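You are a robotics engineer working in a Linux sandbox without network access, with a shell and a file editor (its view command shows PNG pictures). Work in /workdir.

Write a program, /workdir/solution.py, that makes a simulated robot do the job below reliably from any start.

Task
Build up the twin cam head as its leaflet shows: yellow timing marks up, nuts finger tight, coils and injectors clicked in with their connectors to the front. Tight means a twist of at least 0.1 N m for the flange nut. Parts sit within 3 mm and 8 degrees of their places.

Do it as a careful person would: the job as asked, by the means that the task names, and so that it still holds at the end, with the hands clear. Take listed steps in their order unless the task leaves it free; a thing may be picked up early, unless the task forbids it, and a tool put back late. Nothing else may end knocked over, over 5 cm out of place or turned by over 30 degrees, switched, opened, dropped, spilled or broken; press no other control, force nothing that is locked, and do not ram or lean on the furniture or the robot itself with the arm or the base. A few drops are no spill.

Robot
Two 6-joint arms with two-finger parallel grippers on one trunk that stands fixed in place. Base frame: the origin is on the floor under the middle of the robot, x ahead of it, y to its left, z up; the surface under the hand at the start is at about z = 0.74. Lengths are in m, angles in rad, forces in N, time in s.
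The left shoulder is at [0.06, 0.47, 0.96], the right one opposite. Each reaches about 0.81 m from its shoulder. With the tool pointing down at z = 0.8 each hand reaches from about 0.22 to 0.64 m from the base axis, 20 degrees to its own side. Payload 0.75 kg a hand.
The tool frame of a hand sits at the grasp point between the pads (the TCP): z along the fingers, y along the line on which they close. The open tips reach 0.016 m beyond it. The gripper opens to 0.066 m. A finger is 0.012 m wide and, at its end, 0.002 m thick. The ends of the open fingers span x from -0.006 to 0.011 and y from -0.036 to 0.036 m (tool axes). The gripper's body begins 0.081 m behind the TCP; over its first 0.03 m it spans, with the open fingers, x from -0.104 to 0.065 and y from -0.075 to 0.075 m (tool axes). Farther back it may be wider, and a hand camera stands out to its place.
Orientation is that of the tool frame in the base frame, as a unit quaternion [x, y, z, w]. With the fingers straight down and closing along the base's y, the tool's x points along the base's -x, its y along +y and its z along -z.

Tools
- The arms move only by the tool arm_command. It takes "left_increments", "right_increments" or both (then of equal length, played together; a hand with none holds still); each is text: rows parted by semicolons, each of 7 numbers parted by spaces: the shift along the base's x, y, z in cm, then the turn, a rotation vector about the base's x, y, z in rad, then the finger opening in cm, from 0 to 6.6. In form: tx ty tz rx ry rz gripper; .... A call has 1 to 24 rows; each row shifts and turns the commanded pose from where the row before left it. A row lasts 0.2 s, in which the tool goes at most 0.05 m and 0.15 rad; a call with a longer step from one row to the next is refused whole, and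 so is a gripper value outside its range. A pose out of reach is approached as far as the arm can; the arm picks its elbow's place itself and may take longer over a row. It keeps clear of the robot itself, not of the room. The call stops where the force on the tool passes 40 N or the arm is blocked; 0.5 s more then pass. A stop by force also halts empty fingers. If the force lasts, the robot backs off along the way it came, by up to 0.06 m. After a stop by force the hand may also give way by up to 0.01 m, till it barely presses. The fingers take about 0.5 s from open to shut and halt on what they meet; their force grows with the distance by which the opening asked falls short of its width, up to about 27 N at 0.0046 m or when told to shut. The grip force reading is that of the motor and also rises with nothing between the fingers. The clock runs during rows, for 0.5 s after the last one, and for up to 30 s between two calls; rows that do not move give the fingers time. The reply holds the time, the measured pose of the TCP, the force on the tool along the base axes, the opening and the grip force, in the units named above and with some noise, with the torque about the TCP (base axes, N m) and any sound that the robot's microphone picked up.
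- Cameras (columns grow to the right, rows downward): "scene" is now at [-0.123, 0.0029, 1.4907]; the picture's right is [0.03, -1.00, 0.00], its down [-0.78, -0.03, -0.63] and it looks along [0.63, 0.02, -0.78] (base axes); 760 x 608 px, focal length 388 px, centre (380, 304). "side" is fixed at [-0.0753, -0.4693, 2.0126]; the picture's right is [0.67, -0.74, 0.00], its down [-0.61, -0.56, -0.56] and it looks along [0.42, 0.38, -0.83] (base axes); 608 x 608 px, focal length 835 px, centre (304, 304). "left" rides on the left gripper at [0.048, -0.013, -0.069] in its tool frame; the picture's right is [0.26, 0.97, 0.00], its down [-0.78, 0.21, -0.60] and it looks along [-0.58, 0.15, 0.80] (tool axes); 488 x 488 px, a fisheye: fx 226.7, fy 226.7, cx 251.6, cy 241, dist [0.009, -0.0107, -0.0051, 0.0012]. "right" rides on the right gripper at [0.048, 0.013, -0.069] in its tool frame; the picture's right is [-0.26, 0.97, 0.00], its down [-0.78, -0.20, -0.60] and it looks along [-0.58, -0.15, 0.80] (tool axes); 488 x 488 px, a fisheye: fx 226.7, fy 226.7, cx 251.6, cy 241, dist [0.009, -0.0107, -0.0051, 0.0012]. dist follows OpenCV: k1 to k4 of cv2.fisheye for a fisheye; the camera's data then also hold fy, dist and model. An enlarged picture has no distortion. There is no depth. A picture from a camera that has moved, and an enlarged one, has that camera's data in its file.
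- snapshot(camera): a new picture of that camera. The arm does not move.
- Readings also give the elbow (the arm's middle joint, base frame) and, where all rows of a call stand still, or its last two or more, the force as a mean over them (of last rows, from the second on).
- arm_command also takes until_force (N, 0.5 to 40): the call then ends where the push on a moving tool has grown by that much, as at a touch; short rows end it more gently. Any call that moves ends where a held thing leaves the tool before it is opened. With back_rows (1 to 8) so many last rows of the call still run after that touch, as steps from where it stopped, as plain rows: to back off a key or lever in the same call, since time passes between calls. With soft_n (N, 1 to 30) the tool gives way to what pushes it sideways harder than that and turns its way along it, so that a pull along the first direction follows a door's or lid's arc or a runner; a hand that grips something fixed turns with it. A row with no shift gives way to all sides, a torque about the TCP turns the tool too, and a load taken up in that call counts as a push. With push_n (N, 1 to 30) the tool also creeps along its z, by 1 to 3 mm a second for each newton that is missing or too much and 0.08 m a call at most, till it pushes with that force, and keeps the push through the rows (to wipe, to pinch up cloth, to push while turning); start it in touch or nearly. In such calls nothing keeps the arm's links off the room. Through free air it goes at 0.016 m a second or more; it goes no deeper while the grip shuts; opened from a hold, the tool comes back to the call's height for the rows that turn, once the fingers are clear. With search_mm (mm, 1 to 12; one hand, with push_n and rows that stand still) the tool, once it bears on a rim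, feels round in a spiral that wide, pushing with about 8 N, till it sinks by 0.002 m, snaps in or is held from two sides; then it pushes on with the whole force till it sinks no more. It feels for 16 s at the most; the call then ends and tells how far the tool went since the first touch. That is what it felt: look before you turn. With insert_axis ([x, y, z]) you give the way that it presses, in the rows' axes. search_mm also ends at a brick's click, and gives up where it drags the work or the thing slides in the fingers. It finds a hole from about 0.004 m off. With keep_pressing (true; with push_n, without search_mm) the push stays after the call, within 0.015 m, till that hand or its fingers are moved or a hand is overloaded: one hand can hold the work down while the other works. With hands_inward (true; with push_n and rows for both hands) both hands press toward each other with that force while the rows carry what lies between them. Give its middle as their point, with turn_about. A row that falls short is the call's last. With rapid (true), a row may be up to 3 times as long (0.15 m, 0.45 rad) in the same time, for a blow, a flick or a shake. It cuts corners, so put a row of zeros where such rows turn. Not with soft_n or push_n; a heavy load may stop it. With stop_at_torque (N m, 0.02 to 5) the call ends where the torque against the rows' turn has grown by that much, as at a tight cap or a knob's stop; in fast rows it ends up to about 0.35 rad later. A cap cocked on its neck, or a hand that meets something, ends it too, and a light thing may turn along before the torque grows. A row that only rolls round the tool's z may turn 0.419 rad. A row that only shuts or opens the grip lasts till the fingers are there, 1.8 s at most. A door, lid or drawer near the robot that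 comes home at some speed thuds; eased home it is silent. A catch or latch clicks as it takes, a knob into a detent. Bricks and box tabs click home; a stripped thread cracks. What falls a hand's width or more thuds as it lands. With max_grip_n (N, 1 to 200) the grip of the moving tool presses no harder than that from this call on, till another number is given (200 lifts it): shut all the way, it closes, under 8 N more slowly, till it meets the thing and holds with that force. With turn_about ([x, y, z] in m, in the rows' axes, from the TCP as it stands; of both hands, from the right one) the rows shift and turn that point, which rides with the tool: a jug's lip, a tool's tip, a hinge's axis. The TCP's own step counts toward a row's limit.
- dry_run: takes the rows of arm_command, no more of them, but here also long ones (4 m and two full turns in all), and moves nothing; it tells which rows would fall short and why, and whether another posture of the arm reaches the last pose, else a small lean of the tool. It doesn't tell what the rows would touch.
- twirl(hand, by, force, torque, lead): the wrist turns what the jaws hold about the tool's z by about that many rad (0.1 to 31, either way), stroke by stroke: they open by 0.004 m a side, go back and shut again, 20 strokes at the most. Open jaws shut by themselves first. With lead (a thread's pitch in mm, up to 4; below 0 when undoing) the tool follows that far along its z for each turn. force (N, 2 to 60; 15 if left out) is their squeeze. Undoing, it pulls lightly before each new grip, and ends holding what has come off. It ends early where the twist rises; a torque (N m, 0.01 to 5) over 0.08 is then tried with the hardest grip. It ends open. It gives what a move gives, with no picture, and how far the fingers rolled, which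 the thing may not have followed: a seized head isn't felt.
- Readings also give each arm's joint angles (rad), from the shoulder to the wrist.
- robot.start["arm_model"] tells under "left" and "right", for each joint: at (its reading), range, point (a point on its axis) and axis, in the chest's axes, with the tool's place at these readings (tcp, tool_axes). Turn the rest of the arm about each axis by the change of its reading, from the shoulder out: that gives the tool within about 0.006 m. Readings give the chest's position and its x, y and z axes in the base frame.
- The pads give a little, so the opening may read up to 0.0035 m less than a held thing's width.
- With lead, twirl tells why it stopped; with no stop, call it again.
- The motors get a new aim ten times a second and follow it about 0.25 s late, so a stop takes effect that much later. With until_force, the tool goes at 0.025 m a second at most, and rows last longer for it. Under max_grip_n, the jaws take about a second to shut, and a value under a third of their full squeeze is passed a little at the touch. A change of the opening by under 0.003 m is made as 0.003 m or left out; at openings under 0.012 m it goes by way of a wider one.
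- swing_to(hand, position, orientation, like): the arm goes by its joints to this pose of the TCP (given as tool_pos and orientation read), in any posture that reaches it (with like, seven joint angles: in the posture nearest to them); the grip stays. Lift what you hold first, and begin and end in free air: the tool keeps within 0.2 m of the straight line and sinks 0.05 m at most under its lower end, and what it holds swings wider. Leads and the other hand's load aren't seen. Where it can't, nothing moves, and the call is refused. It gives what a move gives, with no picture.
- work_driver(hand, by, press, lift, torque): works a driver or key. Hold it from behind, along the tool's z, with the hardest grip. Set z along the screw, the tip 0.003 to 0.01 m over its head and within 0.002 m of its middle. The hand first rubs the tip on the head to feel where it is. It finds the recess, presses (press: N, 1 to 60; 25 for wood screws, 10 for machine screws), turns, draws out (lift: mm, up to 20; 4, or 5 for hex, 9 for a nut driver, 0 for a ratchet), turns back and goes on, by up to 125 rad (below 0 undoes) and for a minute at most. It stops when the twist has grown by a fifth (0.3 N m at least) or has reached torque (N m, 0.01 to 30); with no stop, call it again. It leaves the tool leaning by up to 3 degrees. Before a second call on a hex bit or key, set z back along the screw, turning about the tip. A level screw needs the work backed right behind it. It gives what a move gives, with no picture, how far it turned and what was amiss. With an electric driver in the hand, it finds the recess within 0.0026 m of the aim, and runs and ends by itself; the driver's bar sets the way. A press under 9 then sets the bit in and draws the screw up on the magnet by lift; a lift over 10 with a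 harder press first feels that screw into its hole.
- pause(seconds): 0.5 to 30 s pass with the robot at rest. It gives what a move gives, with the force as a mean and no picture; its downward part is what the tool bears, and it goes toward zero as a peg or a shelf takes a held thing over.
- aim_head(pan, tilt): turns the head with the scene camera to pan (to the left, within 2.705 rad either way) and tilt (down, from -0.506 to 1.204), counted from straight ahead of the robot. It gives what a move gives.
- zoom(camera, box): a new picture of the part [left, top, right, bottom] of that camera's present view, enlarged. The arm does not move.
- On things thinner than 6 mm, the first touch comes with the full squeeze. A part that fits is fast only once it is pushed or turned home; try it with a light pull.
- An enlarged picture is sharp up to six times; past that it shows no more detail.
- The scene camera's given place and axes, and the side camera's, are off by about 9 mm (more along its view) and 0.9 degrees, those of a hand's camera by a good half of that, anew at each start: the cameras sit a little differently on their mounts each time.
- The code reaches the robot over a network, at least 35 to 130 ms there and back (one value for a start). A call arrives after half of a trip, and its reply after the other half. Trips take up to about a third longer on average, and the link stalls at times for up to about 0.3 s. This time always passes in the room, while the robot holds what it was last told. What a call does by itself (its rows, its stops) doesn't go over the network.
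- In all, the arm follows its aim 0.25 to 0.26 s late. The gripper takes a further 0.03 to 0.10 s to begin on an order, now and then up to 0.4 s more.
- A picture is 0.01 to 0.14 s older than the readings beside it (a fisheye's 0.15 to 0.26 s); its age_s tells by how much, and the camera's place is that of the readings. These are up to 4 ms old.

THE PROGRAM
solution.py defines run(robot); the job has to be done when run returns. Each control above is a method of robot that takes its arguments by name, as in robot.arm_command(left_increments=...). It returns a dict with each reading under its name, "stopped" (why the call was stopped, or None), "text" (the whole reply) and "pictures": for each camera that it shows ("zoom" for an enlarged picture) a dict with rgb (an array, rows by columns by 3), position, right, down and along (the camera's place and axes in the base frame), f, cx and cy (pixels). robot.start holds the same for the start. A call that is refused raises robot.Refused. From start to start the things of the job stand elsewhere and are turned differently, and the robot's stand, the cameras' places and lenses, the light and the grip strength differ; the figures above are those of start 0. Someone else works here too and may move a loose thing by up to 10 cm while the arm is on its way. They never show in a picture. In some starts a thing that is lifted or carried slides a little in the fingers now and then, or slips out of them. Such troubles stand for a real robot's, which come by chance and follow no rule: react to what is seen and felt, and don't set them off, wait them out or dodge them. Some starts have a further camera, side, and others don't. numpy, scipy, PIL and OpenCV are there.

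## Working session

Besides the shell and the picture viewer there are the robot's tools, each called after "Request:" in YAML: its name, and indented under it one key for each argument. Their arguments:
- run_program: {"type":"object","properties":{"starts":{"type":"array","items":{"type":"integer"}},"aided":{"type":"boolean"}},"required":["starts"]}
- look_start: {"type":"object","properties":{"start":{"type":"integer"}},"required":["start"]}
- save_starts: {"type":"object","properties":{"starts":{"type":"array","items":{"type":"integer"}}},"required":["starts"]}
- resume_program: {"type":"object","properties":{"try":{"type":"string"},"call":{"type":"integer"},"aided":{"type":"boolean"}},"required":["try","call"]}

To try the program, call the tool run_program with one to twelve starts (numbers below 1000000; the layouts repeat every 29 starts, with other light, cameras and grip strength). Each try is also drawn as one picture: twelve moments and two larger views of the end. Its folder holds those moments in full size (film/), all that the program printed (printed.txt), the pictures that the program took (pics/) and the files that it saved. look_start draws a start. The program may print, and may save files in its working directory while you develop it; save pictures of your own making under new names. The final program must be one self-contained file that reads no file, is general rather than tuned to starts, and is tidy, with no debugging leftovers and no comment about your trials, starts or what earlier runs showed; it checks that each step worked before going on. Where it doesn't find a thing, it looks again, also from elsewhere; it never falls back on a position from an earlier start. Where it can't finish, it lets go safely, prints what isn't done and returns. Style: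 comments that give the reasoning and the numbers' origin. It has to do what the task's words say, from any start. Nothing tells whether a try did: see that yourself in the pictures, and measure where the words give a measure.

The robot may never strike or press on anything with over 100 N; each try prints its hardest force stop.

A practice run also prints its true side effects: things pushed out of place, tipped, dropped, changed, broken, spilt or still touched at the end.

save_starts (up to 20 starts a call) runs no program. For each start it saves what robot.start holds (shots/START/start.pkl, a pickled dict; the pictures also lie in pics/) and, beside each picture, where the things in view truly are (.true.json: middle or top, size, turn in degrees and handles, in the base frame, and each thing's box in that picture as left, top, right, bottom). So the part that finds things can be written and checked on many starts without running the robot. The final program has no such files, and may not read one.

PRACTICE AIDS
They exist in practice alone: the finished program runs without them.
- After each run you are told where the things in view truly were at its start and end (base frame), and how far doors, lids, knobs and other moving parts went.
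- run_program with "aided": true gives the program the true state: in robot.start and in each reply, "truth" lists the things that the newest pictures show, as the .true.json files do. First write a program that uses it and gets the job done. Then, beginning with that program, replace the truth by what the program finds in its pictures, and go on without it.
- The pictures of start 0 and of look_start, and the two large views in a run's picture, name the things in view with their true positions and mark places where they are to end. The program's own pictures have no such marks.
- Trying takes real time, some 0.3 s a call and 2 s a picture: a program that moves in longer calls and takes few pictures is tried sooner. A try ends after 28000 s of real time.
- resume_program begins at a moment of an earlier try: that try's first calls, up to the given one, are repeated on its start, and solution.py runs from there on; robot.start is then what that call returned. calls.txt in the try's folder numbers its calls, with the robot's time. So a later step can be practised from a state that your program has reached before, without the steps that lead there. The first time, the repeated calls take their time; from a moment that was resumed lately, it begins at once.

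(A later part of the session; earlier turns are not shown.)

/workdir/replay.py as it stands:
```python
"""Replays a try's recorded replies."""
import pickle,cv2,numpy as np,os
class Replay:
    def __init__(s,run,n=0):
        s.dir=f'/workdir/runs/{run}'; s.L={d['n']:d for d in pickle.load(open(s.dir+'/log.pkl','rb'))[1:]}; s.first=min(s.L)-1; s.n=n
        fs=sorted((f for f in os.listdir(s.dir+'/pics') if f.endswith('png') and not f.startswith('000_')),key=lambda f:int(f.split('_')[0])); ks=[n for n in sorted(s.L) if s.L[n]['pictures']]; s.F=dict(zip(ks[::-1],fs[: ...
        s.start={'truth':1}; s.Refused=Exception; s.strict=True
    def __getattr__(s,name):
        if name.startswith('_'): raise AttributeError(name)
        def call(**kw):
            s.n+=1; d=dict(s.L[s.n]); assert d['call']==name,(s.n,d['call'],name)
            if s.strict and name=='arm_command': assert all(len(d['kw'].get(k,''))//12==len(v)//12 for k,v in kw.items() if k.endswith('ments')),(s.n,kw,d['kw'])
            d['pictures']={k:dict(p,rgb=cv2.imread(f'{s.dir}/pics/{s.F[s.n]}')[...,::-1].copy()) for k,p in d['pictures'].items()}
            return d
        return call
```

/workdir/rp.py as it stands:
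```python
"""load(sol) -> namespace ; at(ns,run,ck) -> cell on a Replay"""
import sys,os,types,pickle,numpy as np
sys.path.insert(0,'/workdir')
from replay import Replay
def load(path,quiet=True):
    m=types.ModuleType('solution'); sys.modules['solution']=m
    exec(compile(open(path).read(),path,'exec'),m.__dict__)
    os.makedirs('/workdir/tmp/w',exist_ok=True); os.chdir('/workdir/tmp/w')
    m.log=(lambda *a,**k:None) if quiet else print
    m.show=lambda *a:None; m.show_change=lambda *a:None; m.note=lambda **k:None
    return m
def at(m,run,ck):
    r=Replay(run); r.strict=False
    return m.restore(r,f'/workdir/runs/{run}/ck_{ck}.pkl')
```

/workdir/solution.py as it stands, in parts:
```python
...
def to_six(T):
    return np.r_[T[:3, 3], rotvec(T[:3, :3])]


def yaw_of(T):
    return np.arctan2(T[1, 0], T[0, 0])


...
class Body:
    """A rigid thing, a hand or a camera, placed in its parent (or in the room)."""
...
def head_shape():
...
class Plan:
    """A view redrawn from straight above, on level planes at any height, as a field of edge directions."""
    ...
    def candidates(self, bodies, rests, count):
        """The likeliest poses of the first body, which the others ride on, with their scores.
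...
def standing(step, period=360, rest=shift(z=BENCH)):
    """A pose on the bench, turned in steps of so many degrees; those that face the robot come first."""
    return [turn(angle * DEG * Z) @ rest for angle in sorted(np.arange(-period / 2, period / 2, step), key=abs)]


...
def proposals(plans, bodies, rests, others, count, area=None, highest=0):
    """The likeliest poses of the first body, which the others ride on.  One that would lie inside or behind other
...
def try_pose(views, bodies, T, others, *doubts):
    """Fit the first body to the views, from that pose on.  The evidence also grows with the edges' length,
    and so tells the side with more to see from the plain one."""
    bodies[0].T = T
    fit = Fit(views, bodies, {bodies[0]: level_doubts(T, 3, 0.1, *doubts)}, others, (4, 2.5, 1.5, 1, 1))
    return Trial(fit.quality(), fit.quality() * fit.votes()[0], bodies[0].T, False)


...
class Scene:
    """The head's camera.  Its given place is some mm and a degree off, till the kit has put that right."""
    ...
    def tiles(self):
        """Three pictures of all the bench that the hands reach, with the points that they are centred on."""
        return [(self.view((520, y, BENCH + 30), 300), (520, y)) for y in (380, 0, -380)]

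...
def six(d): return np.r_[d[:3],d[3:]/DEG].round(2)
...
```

Request:
run_program:
  starts: [58,59,60,61,62,63,64,65]
  aided: true

```text
start 58: the program ran to its end; ended at 2551 s after 1503 calls; force stops 4, the hardest at 47 N; side effects: none; picture: runs/056_start58/film.png
truly, at the start (base frame, m): bucket tappet middle [0.525, 0.325, 0.755], turned -90.0 degrees; bucket tappet middle [0.525, 0.377, 0.755], turned -90.0 degrees; bucket tappet middle [0.525, 0.429, 0.755], turned -90.0 degrees; bucket tappet middle [0.525, 0.481, 0.755], turned -90.0 degrees; bucket tappet middle [0.581, 0.325, 0.755], turned -90.0 degrees; bucket tappet middle [0.581, 0.377, 0.755], turned -90.0 degrees; bucket tappet middle [0.581, 0.429, 0.755], turned -90.0 degrees; bucket tappet middle [0.581, 0.481, 0.755], turned -90.0 degrees; blue banded camshaft middle [0.619, -0.18, 0.773], turned -90.0 degrees; red banded camshaft middle [0.683, -0.18, 0.773], turned -90.0 degrees; bearing bridge middle [0.46, -0.064, 0.749], turned -8.0 degrees; bearing bridge middle [0.545, -0.1, 0.749], turned 2.0 degrees; flange nut middle [0.435, -0.249, 0.746], turned -79.0 degrees; flange nut middle [0.452, -0.297, 0.746], turned -50.0 degrees; flange nut middle [0.5, -0.233, 0.746], turned -56.0 degrees; flange nut middle [0.385, -0.308, 0.746], turned -127.0 degrees
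truly, at the end (base frame, m): bucket tappet middle [0.55, 0.063, 0.823], turned 11.0 degrees; bucket tappet middle [0.55, 0.099, 0.823], turned -93.0 degrees; bucket tappet middle [0.55, 0.151, 0.823], turned -50.0 degrees; bucket tappet middle [0.55, 0.187, 0.823], turned -166.0 degrees; bucket tappet middle [0.64, 0.063, 0.823], turned 139.0 degrees; bucket tappet middle [0.64, 0.151, 0.823], turned 101.0 degrees; bucket tappet middle [0.64, 0.099, 0.823], turned -144.0 degrees; bucket tappet middle [0.618, 0.487, 0.754], turned 5.0 degrees; blue banded camshaft middle [0.619, -0.18, 0.773], turned -90.0 degrees; red banded camshaft middle [0.683, -0.18, 0.773], turned -90.0 degrees; bearing bridge middle [0.46, -0.064, 0.749], turned -8.0 degrees; bearing bridge middle [0.545, -0.1, 0.749], turned 2.0 degrees; flange nut middle [0.435, -0.249, 0.746], turned -79.0 degrees; flange nut middle [0.452, -0.297, 0.746], turned -50.0 degrees; flange nut middle [0.5, -0.233, 0.746], turned -56.0 degrees; flange nut middle [0.385, -0.308, 0.746], turned -127.0 degrees
Setback: the tappet slipped out of the fingers.
Setback: the tappet slipped out of the fingers.
Setback: the tappet slipped out of the fingers.
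Setback: the fingers do not get to the tappet.
Setback: the left arm was stopped on its way.
Setback: the tappet is not where it was.
Setback: no hand can get at the tappet.
Setback: the left arm was stopped on its way.
Setback: the tappet is not where it was.
Setback: the tappet is not where it was.
Setback: the left arm does not reach [683. 359. 805.].
Setback: the left arm was stopped on its way.
FAILED 3 the tappet could not be fitted
Setback: the tappet slipped out of the fingers.
Setback: the tappet slipped out of the fingers.
Setback: the tappet slipped out of the fingers.
Setback: the tappet is not in its seat.
Setback: the tappet is not where it was.
Setback: the injector slipped out of the fingers.
Setback: the injector slipped out of the fingers.
Setback: the injector is nowhere to be seen.
Setback: the injector is nowhere to be seen.
Setback: no hand can get at the injector.
Setback: no hand can get at the injector.
Setback: no hand can get at the injector.
Setback: the injector is nowhere to be seen.
Setback: the injector is nowhere to be seen.
Setback: the injector is nowhere to be seen.
Setback: no hand can get at the injector.
FAILED 17 the injector could not be fitted
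Setback: the coil slipped out of the fingers.
Setback: the coil slipped out of the fingers.
NOT DONE [3, 17]

start 59: the program ran to its end; ended at 2768 s after 1694 calls; force stops 3, the hardest at 52 N; side effects: none; picture: runs/056_start59/film.png
truly, at the start (base frame, m): bucket tappet middle [0.525, 0.325, 0.755], turned -90.0 degrees; bucket tappet middle [0.525, 0.377, 0.755], turned -90.0 degrees; bucket tappet middle [0.525, 0.429, 0.755], turned -90.0 degrees; bucket tappet middle [0.525, 0.481, 0.755], turned -90.0 degrees; bucket tappet middle [0.581, 0.325, 0.755], turned -90.0 degrees; bucket tappet middle [0.581, 0.377, 0.755], turned -90.0 degrees; bucket tappet middle [0.581, 0.429, 0.755], turned -90.0 degrees; bucket tappet middle [0.581, 0.481, 0.755], turned -90.0 degrees; blue banded camshaft middle [0.619, -0.18, 0.773], turned -90.0 degrees; red banded camshaft middle [0.683, -0.18, 0.773], turned -90.0 degrees; bearing bridge middle [0.557, -0.137, 0.749], turned 0.0 degrees; bearing bridge middle [0.431, -0.155, 0.749], turned -35.0 degrees; flange nut middle [0.543, -0.243, 0.746], turned -82.0 degrees; flange nut middle [0.621, -0.342, 0.746], turned -93.0 degrees; flange nut middle [0.541, -0.296, 0.746], turned -98.0 degrees; flange nut middle [0.37, -0.285, 0.746], turned -67.0 degrees
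truly, at the end (base frame, m): bucket tappet middle [0.55, 0.063, 0.823], turned -87.0 degrees; bucket tappet middle [0.385, 0.548, 0.758], turned -180.0 degrees; bucket tappet middle [0.55, 0.151, 0.823], turned 89.0 degrees; bucket tappet middle [0.55, 0.187, 0.823], turned -10.0 degrees; bucket tappet middle [0.588, 0.334, 0.761], turned -55.0 degrees; bucket tappet middle [0.584, 0.382, 0.759], turned -83.0 degrees; bucket tappet middle [0.64, 0.151, 0.823], turned -153.0 degrees; bucket tappet middle [0.64, 0.187, 0.823], turned -120.0 degrees; blue banded camshaft middle [0.619, -0.18, 0.773], turned -90.0 degrees; red banded camshaft middle [0.683, -0.18, 0.773], turned -90.0 degrees; bearing bridge middle [0.557, -0.137, 0.749], turned 0.0 degrees; bearing bridge middle [0.431, -0.155, 0.749], turned -35.0 degrees; flange nut middle [0.543, -0.243, 0.746], turned -82.0 degrees; flange nut middle [0.621, -0.342, 0.746], turned -93.0 degrees; flange nut middle [0.541, -0.296, 0.746], turned -98.0 degrees; flange nut middle [0.37, -0.285, 0.746], turned -67.0 degrees
Setback: the tappet slipped out of the fingers.
Setback: no hand can get at the tappet.
Setback: no hand can get at the tappet.
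Setback: no hand can get at the tappet.
Setback: no hand can get at the tappet.
Setback: no hand can get at the tappet.
Setback: no hand can get at the tappet.
Setback: no hand can get at the tappet.
Setback: the tappet is not where it was.
Setback: the tappet is not where it was.
FAILED 0 the tappet could not be fitted
Setback: the tappet slipped out of the fingers.
Setback: the tappet is not where it was.
Setback: the tappet is not where it was.
Setback: no hand can get at the tappet.
Setback: the tappet is not where it was.
Setback: the left arm was stopped on its way.
Setback: the tappet is not where it was.
Setback: the tappet is not where it was.
Setback: the tappet is not where it was.
Setback: the left arm was stopped on its way.
FAILED 1 the tappet could not be fitted
Setback: the tappet slipped out of the fingers.
Setback: the tappet is not in its seat.
Setback: the tappet slipped out of the fingers.
Setback: the tappet slipped out of the fingers.
Setback: the tappet is not where it was.
Setback: the tappet is nowhere to be seen.
Setback: the tappet is nowhere to be seen.
Setback: the tappet is not where it was.
Setback: the tappet is nowhere to be seen.
Setback: the tappet is nowhere to be seen.
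Setback: the tappet is nowhere to be seen.
Setback: the tappet is nowhere to be seen.
Setback: the tappet is nowhere to be seen.
FAILED 5 the tappet could not be fitted
Setback: the tappet slipped out of the fingers.
Setback: the tappet slipped out of the fingers.
Setback: the tappet is not in its seat.
Setback: the injector slipped out of the fingers.
Setback: the injector slipped out of the fingers.
Setback: the left arm was stopped on its way.
Setback: no hand can get at the injector.
Setback: no hand can get at the injector.
Setback: the injector is not where it was.
Setback: the injector is nowhere to be seen.
Setback: the injector is nowhere to be seen.
Setback: the injector is nowhere to be seen.
Setback: no hand can get at the injector.
Setback: the injector is not where it was.
FAILED 17 the injector could not be fitted
NOT DONE [0, 1, 5, 17]

start 60: the program ran to its end; ended at 28 s after 17 calls; force stops 0; side effects: none; picture: runs/056_start60/film.png
truly, at the start (base frame, m): bucket tappet middle [0.525, 0.325, 0.755], turned -90.0 degrees; bucket tappet middle [0.525, 0.377, 0.755], turned -90.0 degrees; bucket tappet middle [0.525, 0.429, 0.755], turned -90.0 degrees; bucket tappet middle [0.525, 0.481, 0.755], turned -90.0 degrees; bucket tappet middle [0.581, 0.325, 0.755], turned -90.0 degrees; bucket tappet middle [0.581, 0.377, 0.755], turned -90.0 degrees; bucket tappet middle [0.581, 0.429, 0.755], turned -90.0 degrees; bucket tappet middle [0.581, 0.481, 0.755], turned -90.0 degrees; blue banded camshaft middle [0.619, -0.18, 0.773], turned -90.0 degrees; red banded camshaft middle [0.683, -0.18, 0.773], turned -90.0 degrees; bearing bridge middle [0.434, -0.126, 0.749], turned 26.0 degrees; bearing bridge middle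 [0.553, -0.13, 0.749], turned 7.0 degrees; flange nut middle [0.509, -0.202, 0.746], turned -104.0 degrees; flange nut middle [0.456, -0.238, 0.746], turned -116.0 degrees; flange nut middle [0.411, -0.247, 0.746], turned -116.0 degrees; flange nut middle [0.391, -0.3, 0.746], turned -60.0 degrees
truly, at the end (base frame, m): bucket tappet middle [0.525, 0.325, 0.755], turned -90.0 degrees; bucket tappet middle [0.525, 0.377, 0.755], turned -90.0 degrees; bucket tappet middle [0.525, 0.429, 0.755], turned -90.0 degrees; bucket tappet middle [0.525, 0.481, 0.755], turned -90.0 degrees; bucket tappet middle [0.581, 0.325, 0.755], turned -90.0 degrees; bucket tappet middle [0.581, 0.377, 0.755], turned -90.0 degrees; bucket tappet middle [0.581, 0.429, 0.755], turned -90.0 degrees; bucket tappet middle [0.581, 0.481, 0.755], turned -90.0 degrees; blue banded camshaft middle [0.619, -0.18, 0.773], turned -90.0 degrees; red banded camshaft middle [0.683, -0.18, 0.773], turned -90.0 degrees; bearing bridge middle [0.434, -0.126, 0.749], turned 26.0 degrees; bearing bridge middle [0.553, -0.13, 0.749], turned 7.0 degrees; flange nut middle [0.509, -0.202, 0.746], turned -104.0 degrees; flange nut middle [0.456, -0.238, 0.746], turned -116.0 degrees; flange nut middle [0.411, -0.247, 0.746], turned -116.0 degrees; flange nut middle [0.391, -0.3, 0.746], turned -60.0 degrees
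Traceback (most recent call last):
  File "solution.py", line 2507, in run
    try: experiment(Logged(robot))
         ~~~~~~~~~~^^^^^^^^^^^^^^^
  File "solution.py", line 2485, in experiment
    c=Job(robot); c.survey(); c.calibrate(); checkpoint(c,'cal'); whole(c,skip=range(8,16))
                  ~~~~~~~~^^
  File "solution.py", line 2104, in survey
    raise missing
  File "solution.py", line 2100, in survey
    return self.find_kit(self.scene.tiles())
           ~~~~~~~~~~~~~^^^^^^^^^^^^^^^^^^^^
  File "solution.py", line 2121, in find_kit
    raise Trouble(f"the {fixture.name} is nowhere to be seen")
<run_path>.Trouble: the head is nowhere to be seen

start 61: the program ran to its end; ended at 3244 s after 1857 calls; force stops 7, the hardest at 48 N; side effects: twin coil0 is still touched; picture: runs/056_start61/film.png
truly, at the start (base frame, m): bucket tappet middle [0.525, 0.325, 0.755], turned -90.0 degrees; bucket tappet middle [0.525, 0.377, 0.755], turned -90.0 degrees; bucket tappet middle [0.525, 0.429, 0.755], turned -90.0 degrees; bucket tappet middle [0.525, 0.481, 0.755], turned -90.0 degrees; bucket tappet middle [0.581, 0.325, 0.755], turned -90.0 degrees; bucket tappet middle [0.581, 0.377, 0.755], turned -90.0 degrees; bucket tappet middle [0.581, 0.429, 0.755], turned -90.0 degrees; bucket tappet middle [0.581, 0.481, 0.755], turned -90.0 degrees; blue banded camshaft middle [0.619, -0.18, 0.773], turned -90.0 degrees; red banded camshaft middle [0.683, -0.18, 0.773], turned -90.0 degrees; bearing bridge middle [0.425, -0.143, 0.749], turned 4.0 degrees; bearing bridge middle [0.485, -0.119, 0.749], turned 3.0 degrees; flange nut middle [0.562, -0.176, 0.746], turned -108.0 degrees; flange nut middle [0.56, -0.287, 0.746],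 turned -100.0 degrees; flange nut middle [0.471, -0.276, 0.746], turned -98.0 degrees; flange nut middle [0.495, -0.321, 0.746], turned -88.0 degrees
truly, at the end (base frame, m): bucket tappet middle [0.55, 0.063, 0.823], turned -165.0 degrees; bucket tappet middle [0.55, 0.099, 0.823], turned -90.0 degrees; bucket tappet middle [0.55, 0.151, 0.823], turned -120.0 degrees; bucket tappet middle [0.55, 0.187, 0.823], turned -26.0 degrees; bucket tappet middle [0.64, 0.063, 0.823], turned -90.0 degrees; bucket tappet middle [0.64, 0.099, 0.823], turned -54.0 degrees; bucket tappet middle [0.64, 0.151, 0.823], turned -153.0 degrees; bucket tappet middle [0.64, 0.187, 0.823], turned -105.0 degrees; blue banded camshaft middle [0.619, -0.18, 0.773], turned -90.0 degrees; red banded camshaft middle [0.683, -0.18, 0.773], turned -90.0 degrees; bearing bridge middle [0.425, -0.143, 0.749], turned 4.0 degrees; bearing bridge middle [0.485, -0.119, 0.749], turned 3.0 degrees; flange nut middle [0.562, -0.176, 0.746], turned -108.0 degrees; flange nut middle [0.56, -0.287, 0.746], turned -100.0 degrees; flange nut middle [0.471, -0.276, 0.746], turned -98.0 degrees; flange nut middle [0.495, -0.321, 0.746], turned -88.0 degrees
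Setback: the tappet slipped out of the fingers.
Setback: the tappet is not where it was.
Setback: the tappet slipped out of the fingers.
Setback: the injector slipped out of the fingers.
Setback: no hand can get at the injector.
Setback: no hand can get at the injector.
Setback: no hand can get at the injector.
Setback: the injector is not where it was.
Setback: no hand can get at the injector.
Setback: the fingers missed the injector.
Setback: no hand can get at the injector.
Setback: no hand can get at the injector.
Setback: no hand can get at the injector.
FAILED 16 the injector could not be fitted
Setback: the fingers do not get to the injector.
Setback: the injector slipped out of the fingers.
Setback: the fingers do not get to the injector.
Setback: no hand can get at the injector.
Setback: the injector is not where it was.
Setback: the injector is not where it was.
Setback: the left arm does not reach [607. 506. 776.].
Setback: the left arm does not reach [607. 506. 776.].
Setback: the injector is not where it was.
Setback: the injector is not where it was.
FAILED 17 the injector could not be fitted
Setback: the coil slipped out of the fingers.
Setback: the left arm was stopped on its way.
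Setback: the coil is not where it was.
Setback: the fingers do not get to the coil.
Setback: the left arm was stopped on its way.
Setback: the fingers do not get to the coil.
Setback: the fingers do not get to the coil.
Setback: the fingers do not get to the coil.
Setback: the left arm was stopped on its way.
Setback: the fingers do not get to the coil.
FAILED 18 the coil could not be fitted
Setback: the coil slipped out of the fingers.
Setback: the fingers do not get to the coil.
Setback: the fingers do not get to the coil.
Setback: the left arm was stopped on its way.
Setback: the coil is nowhere to be seen.
Setback: the coil is nowhere to be seen.
Setback: no hand can get at the coil.
Setback: the coil is nowhere to be seen.
Setback: the coil is nowhere to be seen.
Setback: the coil is nowhere to be seen.
FAILED 19 the coil could not be fitted
NOT DONE [16, 17, 18, 19]

start 62: the program ran to its end; ended at 1530 s after 850 calls; force stops 1, the hardest at 46 N; side effects: none; picture: runs/056_start62/film.png
truly, at the start (base frame, m): bucket tappet middle [0.525, 0.325, 0.755], turned -90.0 degrees; bucket tappet middle [0.525, 0.377, 0.755], turned -90.0 degrees; bucket tappet middle [0.525, 0.429, 0.755], turned -90.0 degrees; bucket tappet middle [0.525, 0.481, 0.755], turned -90.0 degrees; bucket tappet middle [0.581, 0.325, 0.755], turned -90.0 degrees; bucket tappet middle [0.581, 0.377, 0.755], turned -90.0 degrees; bucket tappet middle [0.581, 0.429, 0.755], turned -90.0 degrees; bucket tappet middle [0.581, 0.481, 0.755], turned -90.0 degrees; blue banded camshaft middle [0.619, -0.18, 0.773], turned -90.0 degrees; red banded camshaft middle [0.683, -0.18, 0.773], turned -90.0 degrees; bearing bridge middle [0.447, -0.023, 0.749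], turned -8.0 degrees; bearing bridge middle [0.55, -0.105, 0.749], turned 0.0 degrees; flange nut middle [0.454, -0.212, 0.746], turned -63.0 degrees; flange nut middle [0.563, -0.345, 0.746], turned -70.0 degrees; flange nut middle [0.47, -0.273, 0.746], turned -112.0 degrees; flange nut middle [0.561, -0.29, 0.746], turned -56.0 degrees
truly, at the end (base frame, m): bucket tappet middle [0.525, 0.325, 0.755], turned -90.0 degrees; bucket tappet middle [0.524, 0.377, 0.755], turned -89.0 degrees; bucket tappet middle [0.524, 0.429, 0.755], turned -90.0 degrees; bucket tappet middle [0.525, 0.481, 0.755], turned -90.0 degrees; bucket tappet middle [0.586, 0.279, 0.757], turned 137.0 degrees; bucket tappet middle [0.705, 0.23, 0.754], turned -19.0 degrees; bucket tappet middle [0.628, 0.288, 0.754], turned 139.0 degrees; bucket tappet middle [0.592, 0.483, 0.76], turned -96.0 degrees; blue banded camshaft middle [0.619, -0.18, 0.773], turned -90.0 degrees; red banded camshaft middle [0.683, -0.18, 0.773], turned -90.0 degrees; bearing bridge middle [0.447, -0.023, 0.749], turned -8.0 degrees; bearing bridge middle [0.55, -0.105, 0.749], turned 0.0 degrees; flange nut middle [0.454, -0.212, 0.746], turned -63.0 degrees; flange nut middle [0.563, -0.345, 0.746], turned -70.0 degrees; flange nut middle [0.47, -0.273, 0.746], turned -112.0 degrees; flange nut middle [0.561, -0.29, 0.746], turned -56.0 degrees
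Setback: the tappet slipped out of the fingers.
Setback: the tappet is not where it was.
Setback: the tappet is not where it was.
Setback: the tappet is not where it was.
Setback: no hand can get at the tappet.
Setback: no hand can get at the tappet.
Setback: the tappet is not where it was.
Setback: the tappet is not where it was.
Setback: the tappet is not where it was.
Setback: the tappet is not where it was.
FAILED 0 the tappet could not be fitted
Setback: the tappet slipped out of the fingers.
Setback: no hand can get at the tappet.
Setback: the tappet is not where it was.
Setback: no hand can get at the tappet.
Setback: no hand can get at the tappet.
Setback: no hand can get at the tappet.
Setback: no hand can get at the tappet.
Setback: the tappet is not where it was.
Setback: the tappet is not where it was.
Setback: no hand can get at the tappet.
FAILED 1 the tappet could not be fitted
Setback: the tappet slipped out of the fingers.
Setback: the left arm was stopped on its way.
Setback: the left arm does not reach [547. 409. 790.].
Setback: the left arm does not reach [391. 340. 764.].
Setback: the left arm does not reach [391. 340. 764.].
Setback: the left arm does not reach [639. 158. 852.].
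Setback: the left arm does not reach [391. 340. 764.].
Setback: the left arm does not reach [639. 158. 852.].
Setback: the left arm does not reach [391. 340. 764.].
Setback: the left arm does not reach [639. 158. 852.].
FAILED 2 the tappet could not be fitted
Setback: the tappet slipped out of the fingers.
Setback: the tappet is not where it was.
Setback: the tappet is not where it was.
Setback: the tappet is not where it was.
Setback: the left arm does not reach [592. 500. 785.].
Setback: the tappet is not where it was.
Setback: the tappet is not where it was.
Setback: the tappet is not where it was.
Setback: the tappet is not where it was.
Setback: the tappet is not where it was.
FAILED 3 the tappet could not be fitted
NOT DONE [0, 1, 2, 3]

start 63: the program ran to its end; ended at 2148 s after 1241 calls; force stops 0; side effects: twin tappet3 on the floor; picture: runs/056_start63/film.png
truly, at the start (base frame, m): bucket tappet middle [0.525, 0.325, 0.755], turned -90.0 degrees; bucket tappet middle [0.525, 0.377, 0.755], turned -90.0 degrees; bucket tappet middle [0.525, 0.429, 0.755], turned -90.0 degrees; bucket tappet middle [0.525, 0.481, 0.755], turned -90.0 degrees; bucket tappet middle [0.581, 0.325, 0.755], turned -90.0 degrees; bucket tappet middle [0.581, 0.377, 0.755], turned -90.0 degrees; bucket tappet middle [0.581, 0.429, 0.755], turned -90.0 degrees; bucket tappet middle [0.581, 0.481, 0.755], turned -90.0 degrees; blue banded camshaft middle [0.619, -0.18, 0.773], turned -90.0 degrees; red banded camshaft middle [0.683, -0.18, 0.773], turned -90.0 degrees; bearing bridge middle [0.45, -0.068, 0.749], turned 0.0 degrees; bearing bridge middle [0.516, -0.11, 0.749], turned -16.0 degrees; flange nut middle [0.553, -0.219, 0.746],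 turned -112.0 degrees; flange nut middle [0.507, -0.339, 0.746], turned -104.0 degrees; flange nut middle [0.41, -0.129, 0.746], turned -71.0 degrees; flange nut middle [0.501, -0.219, 0.746], turned -52.0 degrees
truly, at the end (base frame, m): bucket tappet middle [0.55, 0.063, 0.823], turned -85.0 degrees; bucket tappet middle [0.401, 0.333, 0.752], turned 171.0 degrees; bucket tappet middle [0.546, 0.283, 0.754], turned 90.0 degrees; bucket tappet middle [1.014, 0.038, 0.014], turned -130.0 degrees; bucket tappet middle [0.64, 0.063, 0.823], turned -75.0 degrees; bucket tappet middle [0.64, 0.099, 0.823], turned -54.0 degrees; bucket tappet middle [0.64, 0.151, 0.823], turned -74.0 degrees; bucket tappet middle [0.615, 0.286, 0.754], turned -89.0 degrees; blue banded camshaft middle [0.619, -0.18, 0.773], turned -90.0 degrees; red banded camshaft middle [0.683, -0.18, 0.773], turned -90.0 degrees; bearing bridge middle [0.45, -0.068, 0.749], turned 0.0 degrees; bearing bridge middle [0.516, -0.11, 0.749], turned -16.0 degrees; flange nut middle [0.553, -0.219, 0.746], turned -112.0 degrees; flange nut middle [0.507, -0.339, 0.746], turned -104.0 degrees; flange nut middle [0.41, -0.129, 0.746], turned -71.0 degrees; flange nut middle [0.501, -0.219, 0.746], turned -52.0 degrees
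Setback: the tappet slipped out of the fingers.
Setback: the tappet slipped out of the fingers.
Setback: the tappet slipped out of the fingers.
Setback: the left arm does not reach [391. 338. 765.].
Setback: the left arm does not reach [391. 338. 765.].
Setback: the left arm does not reach [556. 110. 852.].
Setback: the left arm does not reach [391. 338. 765.].
Setback: the left arm does not reach [556. 110. 852.].
Setback: the left arm does not reach [391. 338. 765.].
Setback: the left arm does not reach [556. 110. 852.].
Setback: the left arm does not reach [391. 338. 765.].
Setback: the left arm does not reach [556. 110. 852.].
FAILED 5 the tappet could not be fitted
Setback: the tappet slipped out of the fingers.
Setback: the fingers do not get to the tappet.
Setback: the left arm does not reach [393. 341. 762.].
Setback: the left arm does not reach [555. 162. 847.].
Setback: the left arm does not reach [393. 341. 762.].
Setback: the left arm does not reach [555. 162. 847.].
Setback: the left arm does not reach [393. 341. 762.].
Setback: the left arm does not reach [555. 162. 847.].
Setback: the left arm does not reach [393. 341. 762.].
Setback: the left arm does not reach [555. 162. 847.].
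FAILED 6 the tappet could not be fitted
Setback: the tappet slipped out of the fingers.
Setback: the tappet is not where it was.
Setback: the tappet is not where it was.
Setback: the tappet is not where it was.
Setback: the fingers missed the tappet.
Setback: the tappet is not where it was.
Setback: the tappet is not where it was.
Setback: the tappet is not where it was.
Setback: the tappet is not where it was.
Setback: the tappet is not where it was.
FAILED 7 the tappet could not be fitted
Setback: the injector slipped out of the fingers.
Setback: the injector is not where it was.
Setback: no hand can get at the injector.
Setback: the injector is not where it was.
Setback: the injector is not where it was.
Setback: the injector is not where it was.
Setback: the left arm does not reach [666. 494. 789.].
Setback: the injector is not where it was.
Setback: no hand can get at the injector.
Setback: the injector is nowhere to be seen.
FAILED 16 the injector could not be fitted
NOT DONE [5, 6, 7, 16]

start 64: the program ran to its end; ended at 1977 s after 1312 calls; force stops 5, the hardest at 51 N; side effects: none; picture: runs/056_start64/film.png
truly, at the start (base frame, m): bucket tappet middle [0.525, 0.325, 0.755], turned -90.0 degrees; bucket tappet middle [0.525, 0.377, 0.755], turned -90.0 degrees; bucket tappet middle [0.525, 0.429, 0.755], turned -90.0 degrees; bucket tappet middle [0.525, 0.481, 0.755], turned -90.0 degrees; bucket tappet middle [0.581, 0.325, 0.755], turned -90.0 degrees; bucket tappet middle [0.581, 0.377, 0.755], turned -90.0 degrees; bucket tappet middle [0.581, 0.429, 0.755], turned -90.0 degrees; bucket tappet middle [0.581, 0.481, 0.755], turned -90.0 degrees; blue banded camshaft middle [0.619, -0.18, 0.773], turned -90.0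 degrees; red banded camshaft middle [0.683, -0.18, 0.773], turned -90.0 degrees; bearing bridge middle [0.452, -0.143, 0.749], turned -11.0 degrees; bearing bridge middle [0.552, -0.128, 0.749], turned -3.0 degrees; flange nut middle [0.552, -0.242, 0.746], turned -109.0 degrees; flange nut middle [0.508, -0.203, 0.746], turned -100.0 degrees; flange nut middle [0.41, -0.251, 0.746], turned -121.0 degrees; flange nut middle [0.559, -0.326, 0.746], turned -81.0 degrees
truly, at the end (base frame, m): bucket tappet middle [0.617, 0.391, 0.757], turned -59.0 degrees; bucket tappet middle [0.55, 0.099, 0.823], turned -149.0 degrees; bucket tappet middle [0.55, 0.151, 0.823], turned -45.0 degrees; bucket tappet middle [0.55, 0.187, 0.823], turned -156.0 degrees; bucket tappet middle [0.706, 0.132, 0.754], turned 79.0 degrees; bucket tappet middle [0.64, 0.099, 0.823], turned 179.0 degrees; bucket tappet middle [0.64, 0.151, 0.823], turned -149.0 degrees; bucket tappet middle [0.64, 0.187, 0.823], turned -132.0 degrees; blue banded camshaft middle [0.619, -0.18, 0.773], turned -90.0 degrees; red banded camshaft middle [0.683, -0.18, 0.773], turned -90.0 degrees; bearing bridge middle [0.452, -0.143, 0.749], turned -11.0 degrees; bearing bridge middle [0.552, -0.128, 0.749], turned -3.0 degrees; flange nut middle [0.552, -0.242, 0.746], turned -109.0 degrees; flange nut middle [0.508, -0.203, 0.746], turned -100.0 degrees; flange nut middle [0.41, -0.251, 0.746], turned -121.0 degrees; flange nut middle [0.559, -0.326, 0.746], turned -81.0 degrees
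tback: the left arm was stopped on its way.
Setback: the left arm was stopped on its way.
Setback: the tappet is not where it was.
Setback: the tappet is not where it was.
Setback: the tappet is not where it was.
Setback: the tappet is not where it was.
FAILED 4 the tappet could not be fitted
Setback: the tappet slipped out of the fingers.
Setback: the tappet slipped out of the fingers.
Setback: the tappet is not in its seat.
Setback: the fingers do not get to the tappet.
Setback: the tappet slipped out of the fingers.
Setback: the injector slipped out of the fingers.
Setback: the injector is nowhere to be seen.
Setback: the injector is not where it was.
Setback: the injector slipped out of the fingers.
Setback: the left arm does not reach [657. 437. 792.].
Setback: the left arm does not reach [657. 437. 792.].
Setback: the left arm does not reach [495. 168. 837.].
Setback: the left arm does not reach [615. 398. 883.].
Setback: the left arm was stopped on its way.
Setback: the left arm does not reach [270. 620. 980.].
Setback: the left arm does not reach [270. 620. 980.].
Setback: the left arm does not reach [270. 620. 980.].
Setback: the left arm does not reach [270. 620. 980.].
FAILED 17 the injector could not be fitted
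Setback: the left arm does not reach [270. 620. 980.].
Setback: the left arm does not reach [270. 620. 980.].
Setback: the left arm does not reach [270. 620. 980.].
Setback: the left arm does not reach [270. 620. 980.].
Setback: the left arm does not reach [270. 620. 980.].
Setback: the left arm does not reach [270. 620. 980.].
Setback: the left arm does not reach [270. 620. 980.].
Setback: the left arm does not reach [270. 620. 980.].
Setback: the left arm does not reach [270. 620. 980.].
Setback: the left arm does not reach [270. 620. 980.].
FAILED 18 the coil could not be fitted
Setback: the left arm does not reach [270. 620. 980.].
Setback: the left arm does not reach [270. 620. 980.].
Setback: the left arm does not reach [270. 620. 980.].
Setback: the left arm does not reach [270. 620. 980.].
Setback: the left arm does not reach [270. 620. 980.].
Setback: the left arm does not reach [270. 620. 980.].
Setback: the left arm does not reach [270. 620. 980.].
Setback: the left arm does not reach [270. 620. 980.].
Setback: the left arm does not reach [270. 620. 980.].
Setback: the left arm does not reach [270. 620. 980.].
FAILED 19 the coil could not be fitted
Setback: the left arm does not reach [270. 620. 980.].
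NOT DONE [4, 17, 18, 19]

start 65: the program ran to its end; ended at 4124 s after 2633 calls; force stops 1, the hardest at 40 N; side effects: none; picture: runs/056_start65/film.png
truly, at the start (base frame, m): bucket tappet middle [0.525, 0.325, 0.755], turned -90.0 degrees; bucket tappet middle [0.525, 0.377, 0.755], turned -90.0 degrees; bucket tappet middle [0.525, 0.429, 0.755], turned -90.0 degrees; bucket tappet middle [0.525, 0.481, 0.755], turned -90.0 degrees; bucket tappet middle [0.581, 0.325, 0.755], turned -90.0 degrees; bucket tappet middle [0.581, 0.377, 0.755], turned -90.0 degrees; bucket tappet middle [0.581, 0.429, 0.755], turned -90.0 degrees; bucket tappet middle [0.581, 0.481, 0.755], turned -90.0 degrees; blue banded camshaft middle [0.619, -0.18, 0.773], turned -90.0 degrees; red banded camshaft middle [0.683, -0.18, 0.773], turned -90.0 degrees; bearing bridge middle [0.436, -0.138, 0.749], turned 5.0 degrees; bearing bridge middle [0.496, -0.116, 0.749], turned -11.0 degrees; flange nut middle [0.559, -0.261, 0.746], turned -110.0 degrees; flange nut middle [0.557, -0.314, 0.746], turned -115.0 degrees; flange nut middle [0.463, -0.278, 0.746], turned -112.0 degrees; flange nut middle [0.407, -0.303, 0.746], turned -55.0 degrees
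truly, at the end (base frame, m): bucket tappet middle [0.55, 0.063, 0.823], turned -89.0 degrees; bucket tappet middle [0.55, 0.099, 0.823], turned -76.0 degrees; bucket tappet middle [0.55, 0.151, 0.823], turned -34.0 degrees; bucket tappet middle [0.55, 0.187, 0.823], turned -171.0 degrees; bucket tappet middle [0.64, 0.063, 0.823], turned -75.0 degrees; bucket tappet middle [0.64, 0.099, 0.823], turned 121.0 degrees; bucket tappet middle [0.64, 0.151, 0.823], turned -134.0 degrees; bucket tappet middle [0.64, 0.187, 0.823], turned -11.0 degrees; blue banded camshaft middle [0.619, -0.18, 0.773], turned -90.0 degrees; red banded camshaft middle [0.683, -0.18, 0.773], turned -90.0 degrees; bearing bridge middle [0.436, -0.138, 0.749], turned 5.0 degrees; bearing bridge middle [0.496, -0.116, 0.749], turned -11.0 degrees; flange nut middle [0.559, -0.261, 0.746], turned -110.0 degrees; flange nut middle [0.557, -0.314, 0.746], turned -115.0 degrees; flange nut middle [0.463, -0.278, 0.746], turned -112.0 degrees; flange nut middle [0.407, -0.303, 0.746], turned -55.0 degrees
Setback: the tappet slipped out of the fingers.
Setback: the fingers do not get to the tappet.
Setback: the tappet slipped out of the fingers.
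Setback: the tappet is not in its seat.
Setback: the tappet is not where it was.
Setback: the tappet is not where it was.
Setback: the tappet slipped out of the fingers.
Setback: the tappet slipped out of the fingers.
Setback: the tappet slipped out of the fingers.
Setback: the tappet slipped out of the fingers.
Setback: the injector slipped out of the fingers.
Setback: the injector slipped out of the fingers.
Setback: the left arm was stopped on its way.
Setback: the injector does not go in.
Setback: the injector does not go in.
Setback: no hand can get at the injector.
Setback: no hand can get at the injector.
Setback: the injector does not go in.
Setback: the injector does not go in.
Setback: the injector does not go in.
Setback: the injector does not go in.
FAILED 17 the injector could not be fitted
Setback: the coil slipped out of the fingers.
Setback: the coil is nowhere to be seen.
Setback: the coil is nowhere to be seen.
Setback: the coil is nowhere to be seen.
Setback: the coil is nowhere to be seen.
Setback: the coil is nowhere to be seen.
Setback: the coil is nowhere to be seen.
Setback: the coil is nowhere to be seen.
Setback: the coil is nowhere to be seen.
Setback: the coil is nowhere to be seen.
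FAILED 18 the coil could not be fitted
Setback: the coil slipped out of the fingers.
Setback: the coil is not in its seat.
NOT DONE [17, 18]
```

```bash
cd /workdir; cat runs/056_start60/log.txt | head; ls runs/056_start60/pics | head -20; cat > tmp/t22.py <<'EOF'
import sys; sys.path.insert(0,'/workdir')
from rp import *
import cv2
m=load('/workdir/solution.py'); r=Replay('056_start60'); r.strict=False
n=[k for k in sorted(r.L) if r.L[k]['call']=='aim_head'][0]; r.n=n-1
sc=m.Scene(r,0,0.85); tiles=sc.tiles(); print(sc.camera.T)
cv2.imwrite('/workdir/tmp/a.jpg',np.hstack([v.rgb for v,_ in tiles[:2]])[...,::-1])
head=m.Body('head',np.eye(4),m.head_shape()); plans=[m.Plan(v,mid,360,2) for v,mid in tiles]
rests=np.array_split(m.standing(3),15)[0]
for p in plans: print([(round(s,2),T[:3,3].round(),round(m.yaw_of(T)/m.DEG)) for s,T in p.candidates([head],rests,3)])
for T in m.proposals(plans,[head],rests,[],3):
    t=m.try_pose([v for v,_ in tiles],[head],T,[],8); print(T[:3,3],t.quality,m.six(m.to_six(t.T)))
EOF
python3 tmp/t22.py
```

```text
the head is nowhere to be seen
the head is nowhere to be seen
the head is nowhere to be seen
000_left.json
000_left.png
000_right.json
000_right.png
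000_scene.json
000_scene.png
000_side.json
000_side.png
005_scene.json
005_scene.png
006_zoom.json
006_zoom.png
007_zoom.json
007_zoom.png
008_zoom.json
008_zoom.png
011_scene.json
011_scene.png
012_zoom.json
012_zoom.png
[[   0.     -0.75    0.66 -113.8 ]
 [  -1.     -0.      0.      0.2 ]
 [  -0.     -0.66   -0.75 1487.3 ]
 [   0.      0.      0.      1.  ]]
[(np.float64(0.26), array([576., 128., 740.]), 0), (np.float64(0.13), array([576., 216., 740.]), 0), (np.float64(0.12), array([576., 164., 740.]), 0)]
[(np.float64(0.38), array([576., 128., 740.]), 0), (np.float64(0.2), array([576., 162., 740.]), 0), (np.float64(0.17), array([550., 126., 740.]), 0)]
[(np.float64(0.11), array([ 548., -616.,  740.]), 0), (np.float64(0.1), array([ 718., -526.,  740.]), 0), (np.float64(0.09), array([ 562., -616.,  740.]), 0)]
[576. 128. 740.] 0.40308599160642533 [578.87 128.01 735.4   -0.12   1.21   0.05]
[576. 162. 740.] 0.28441802746015865 [572.17 163.3  743.53   1.33   0.95   0.87]
[550. 126. 740.] 0.2613050057193959 [556.69 127.79 734.72   0.37  -0.48  -0.46]
```

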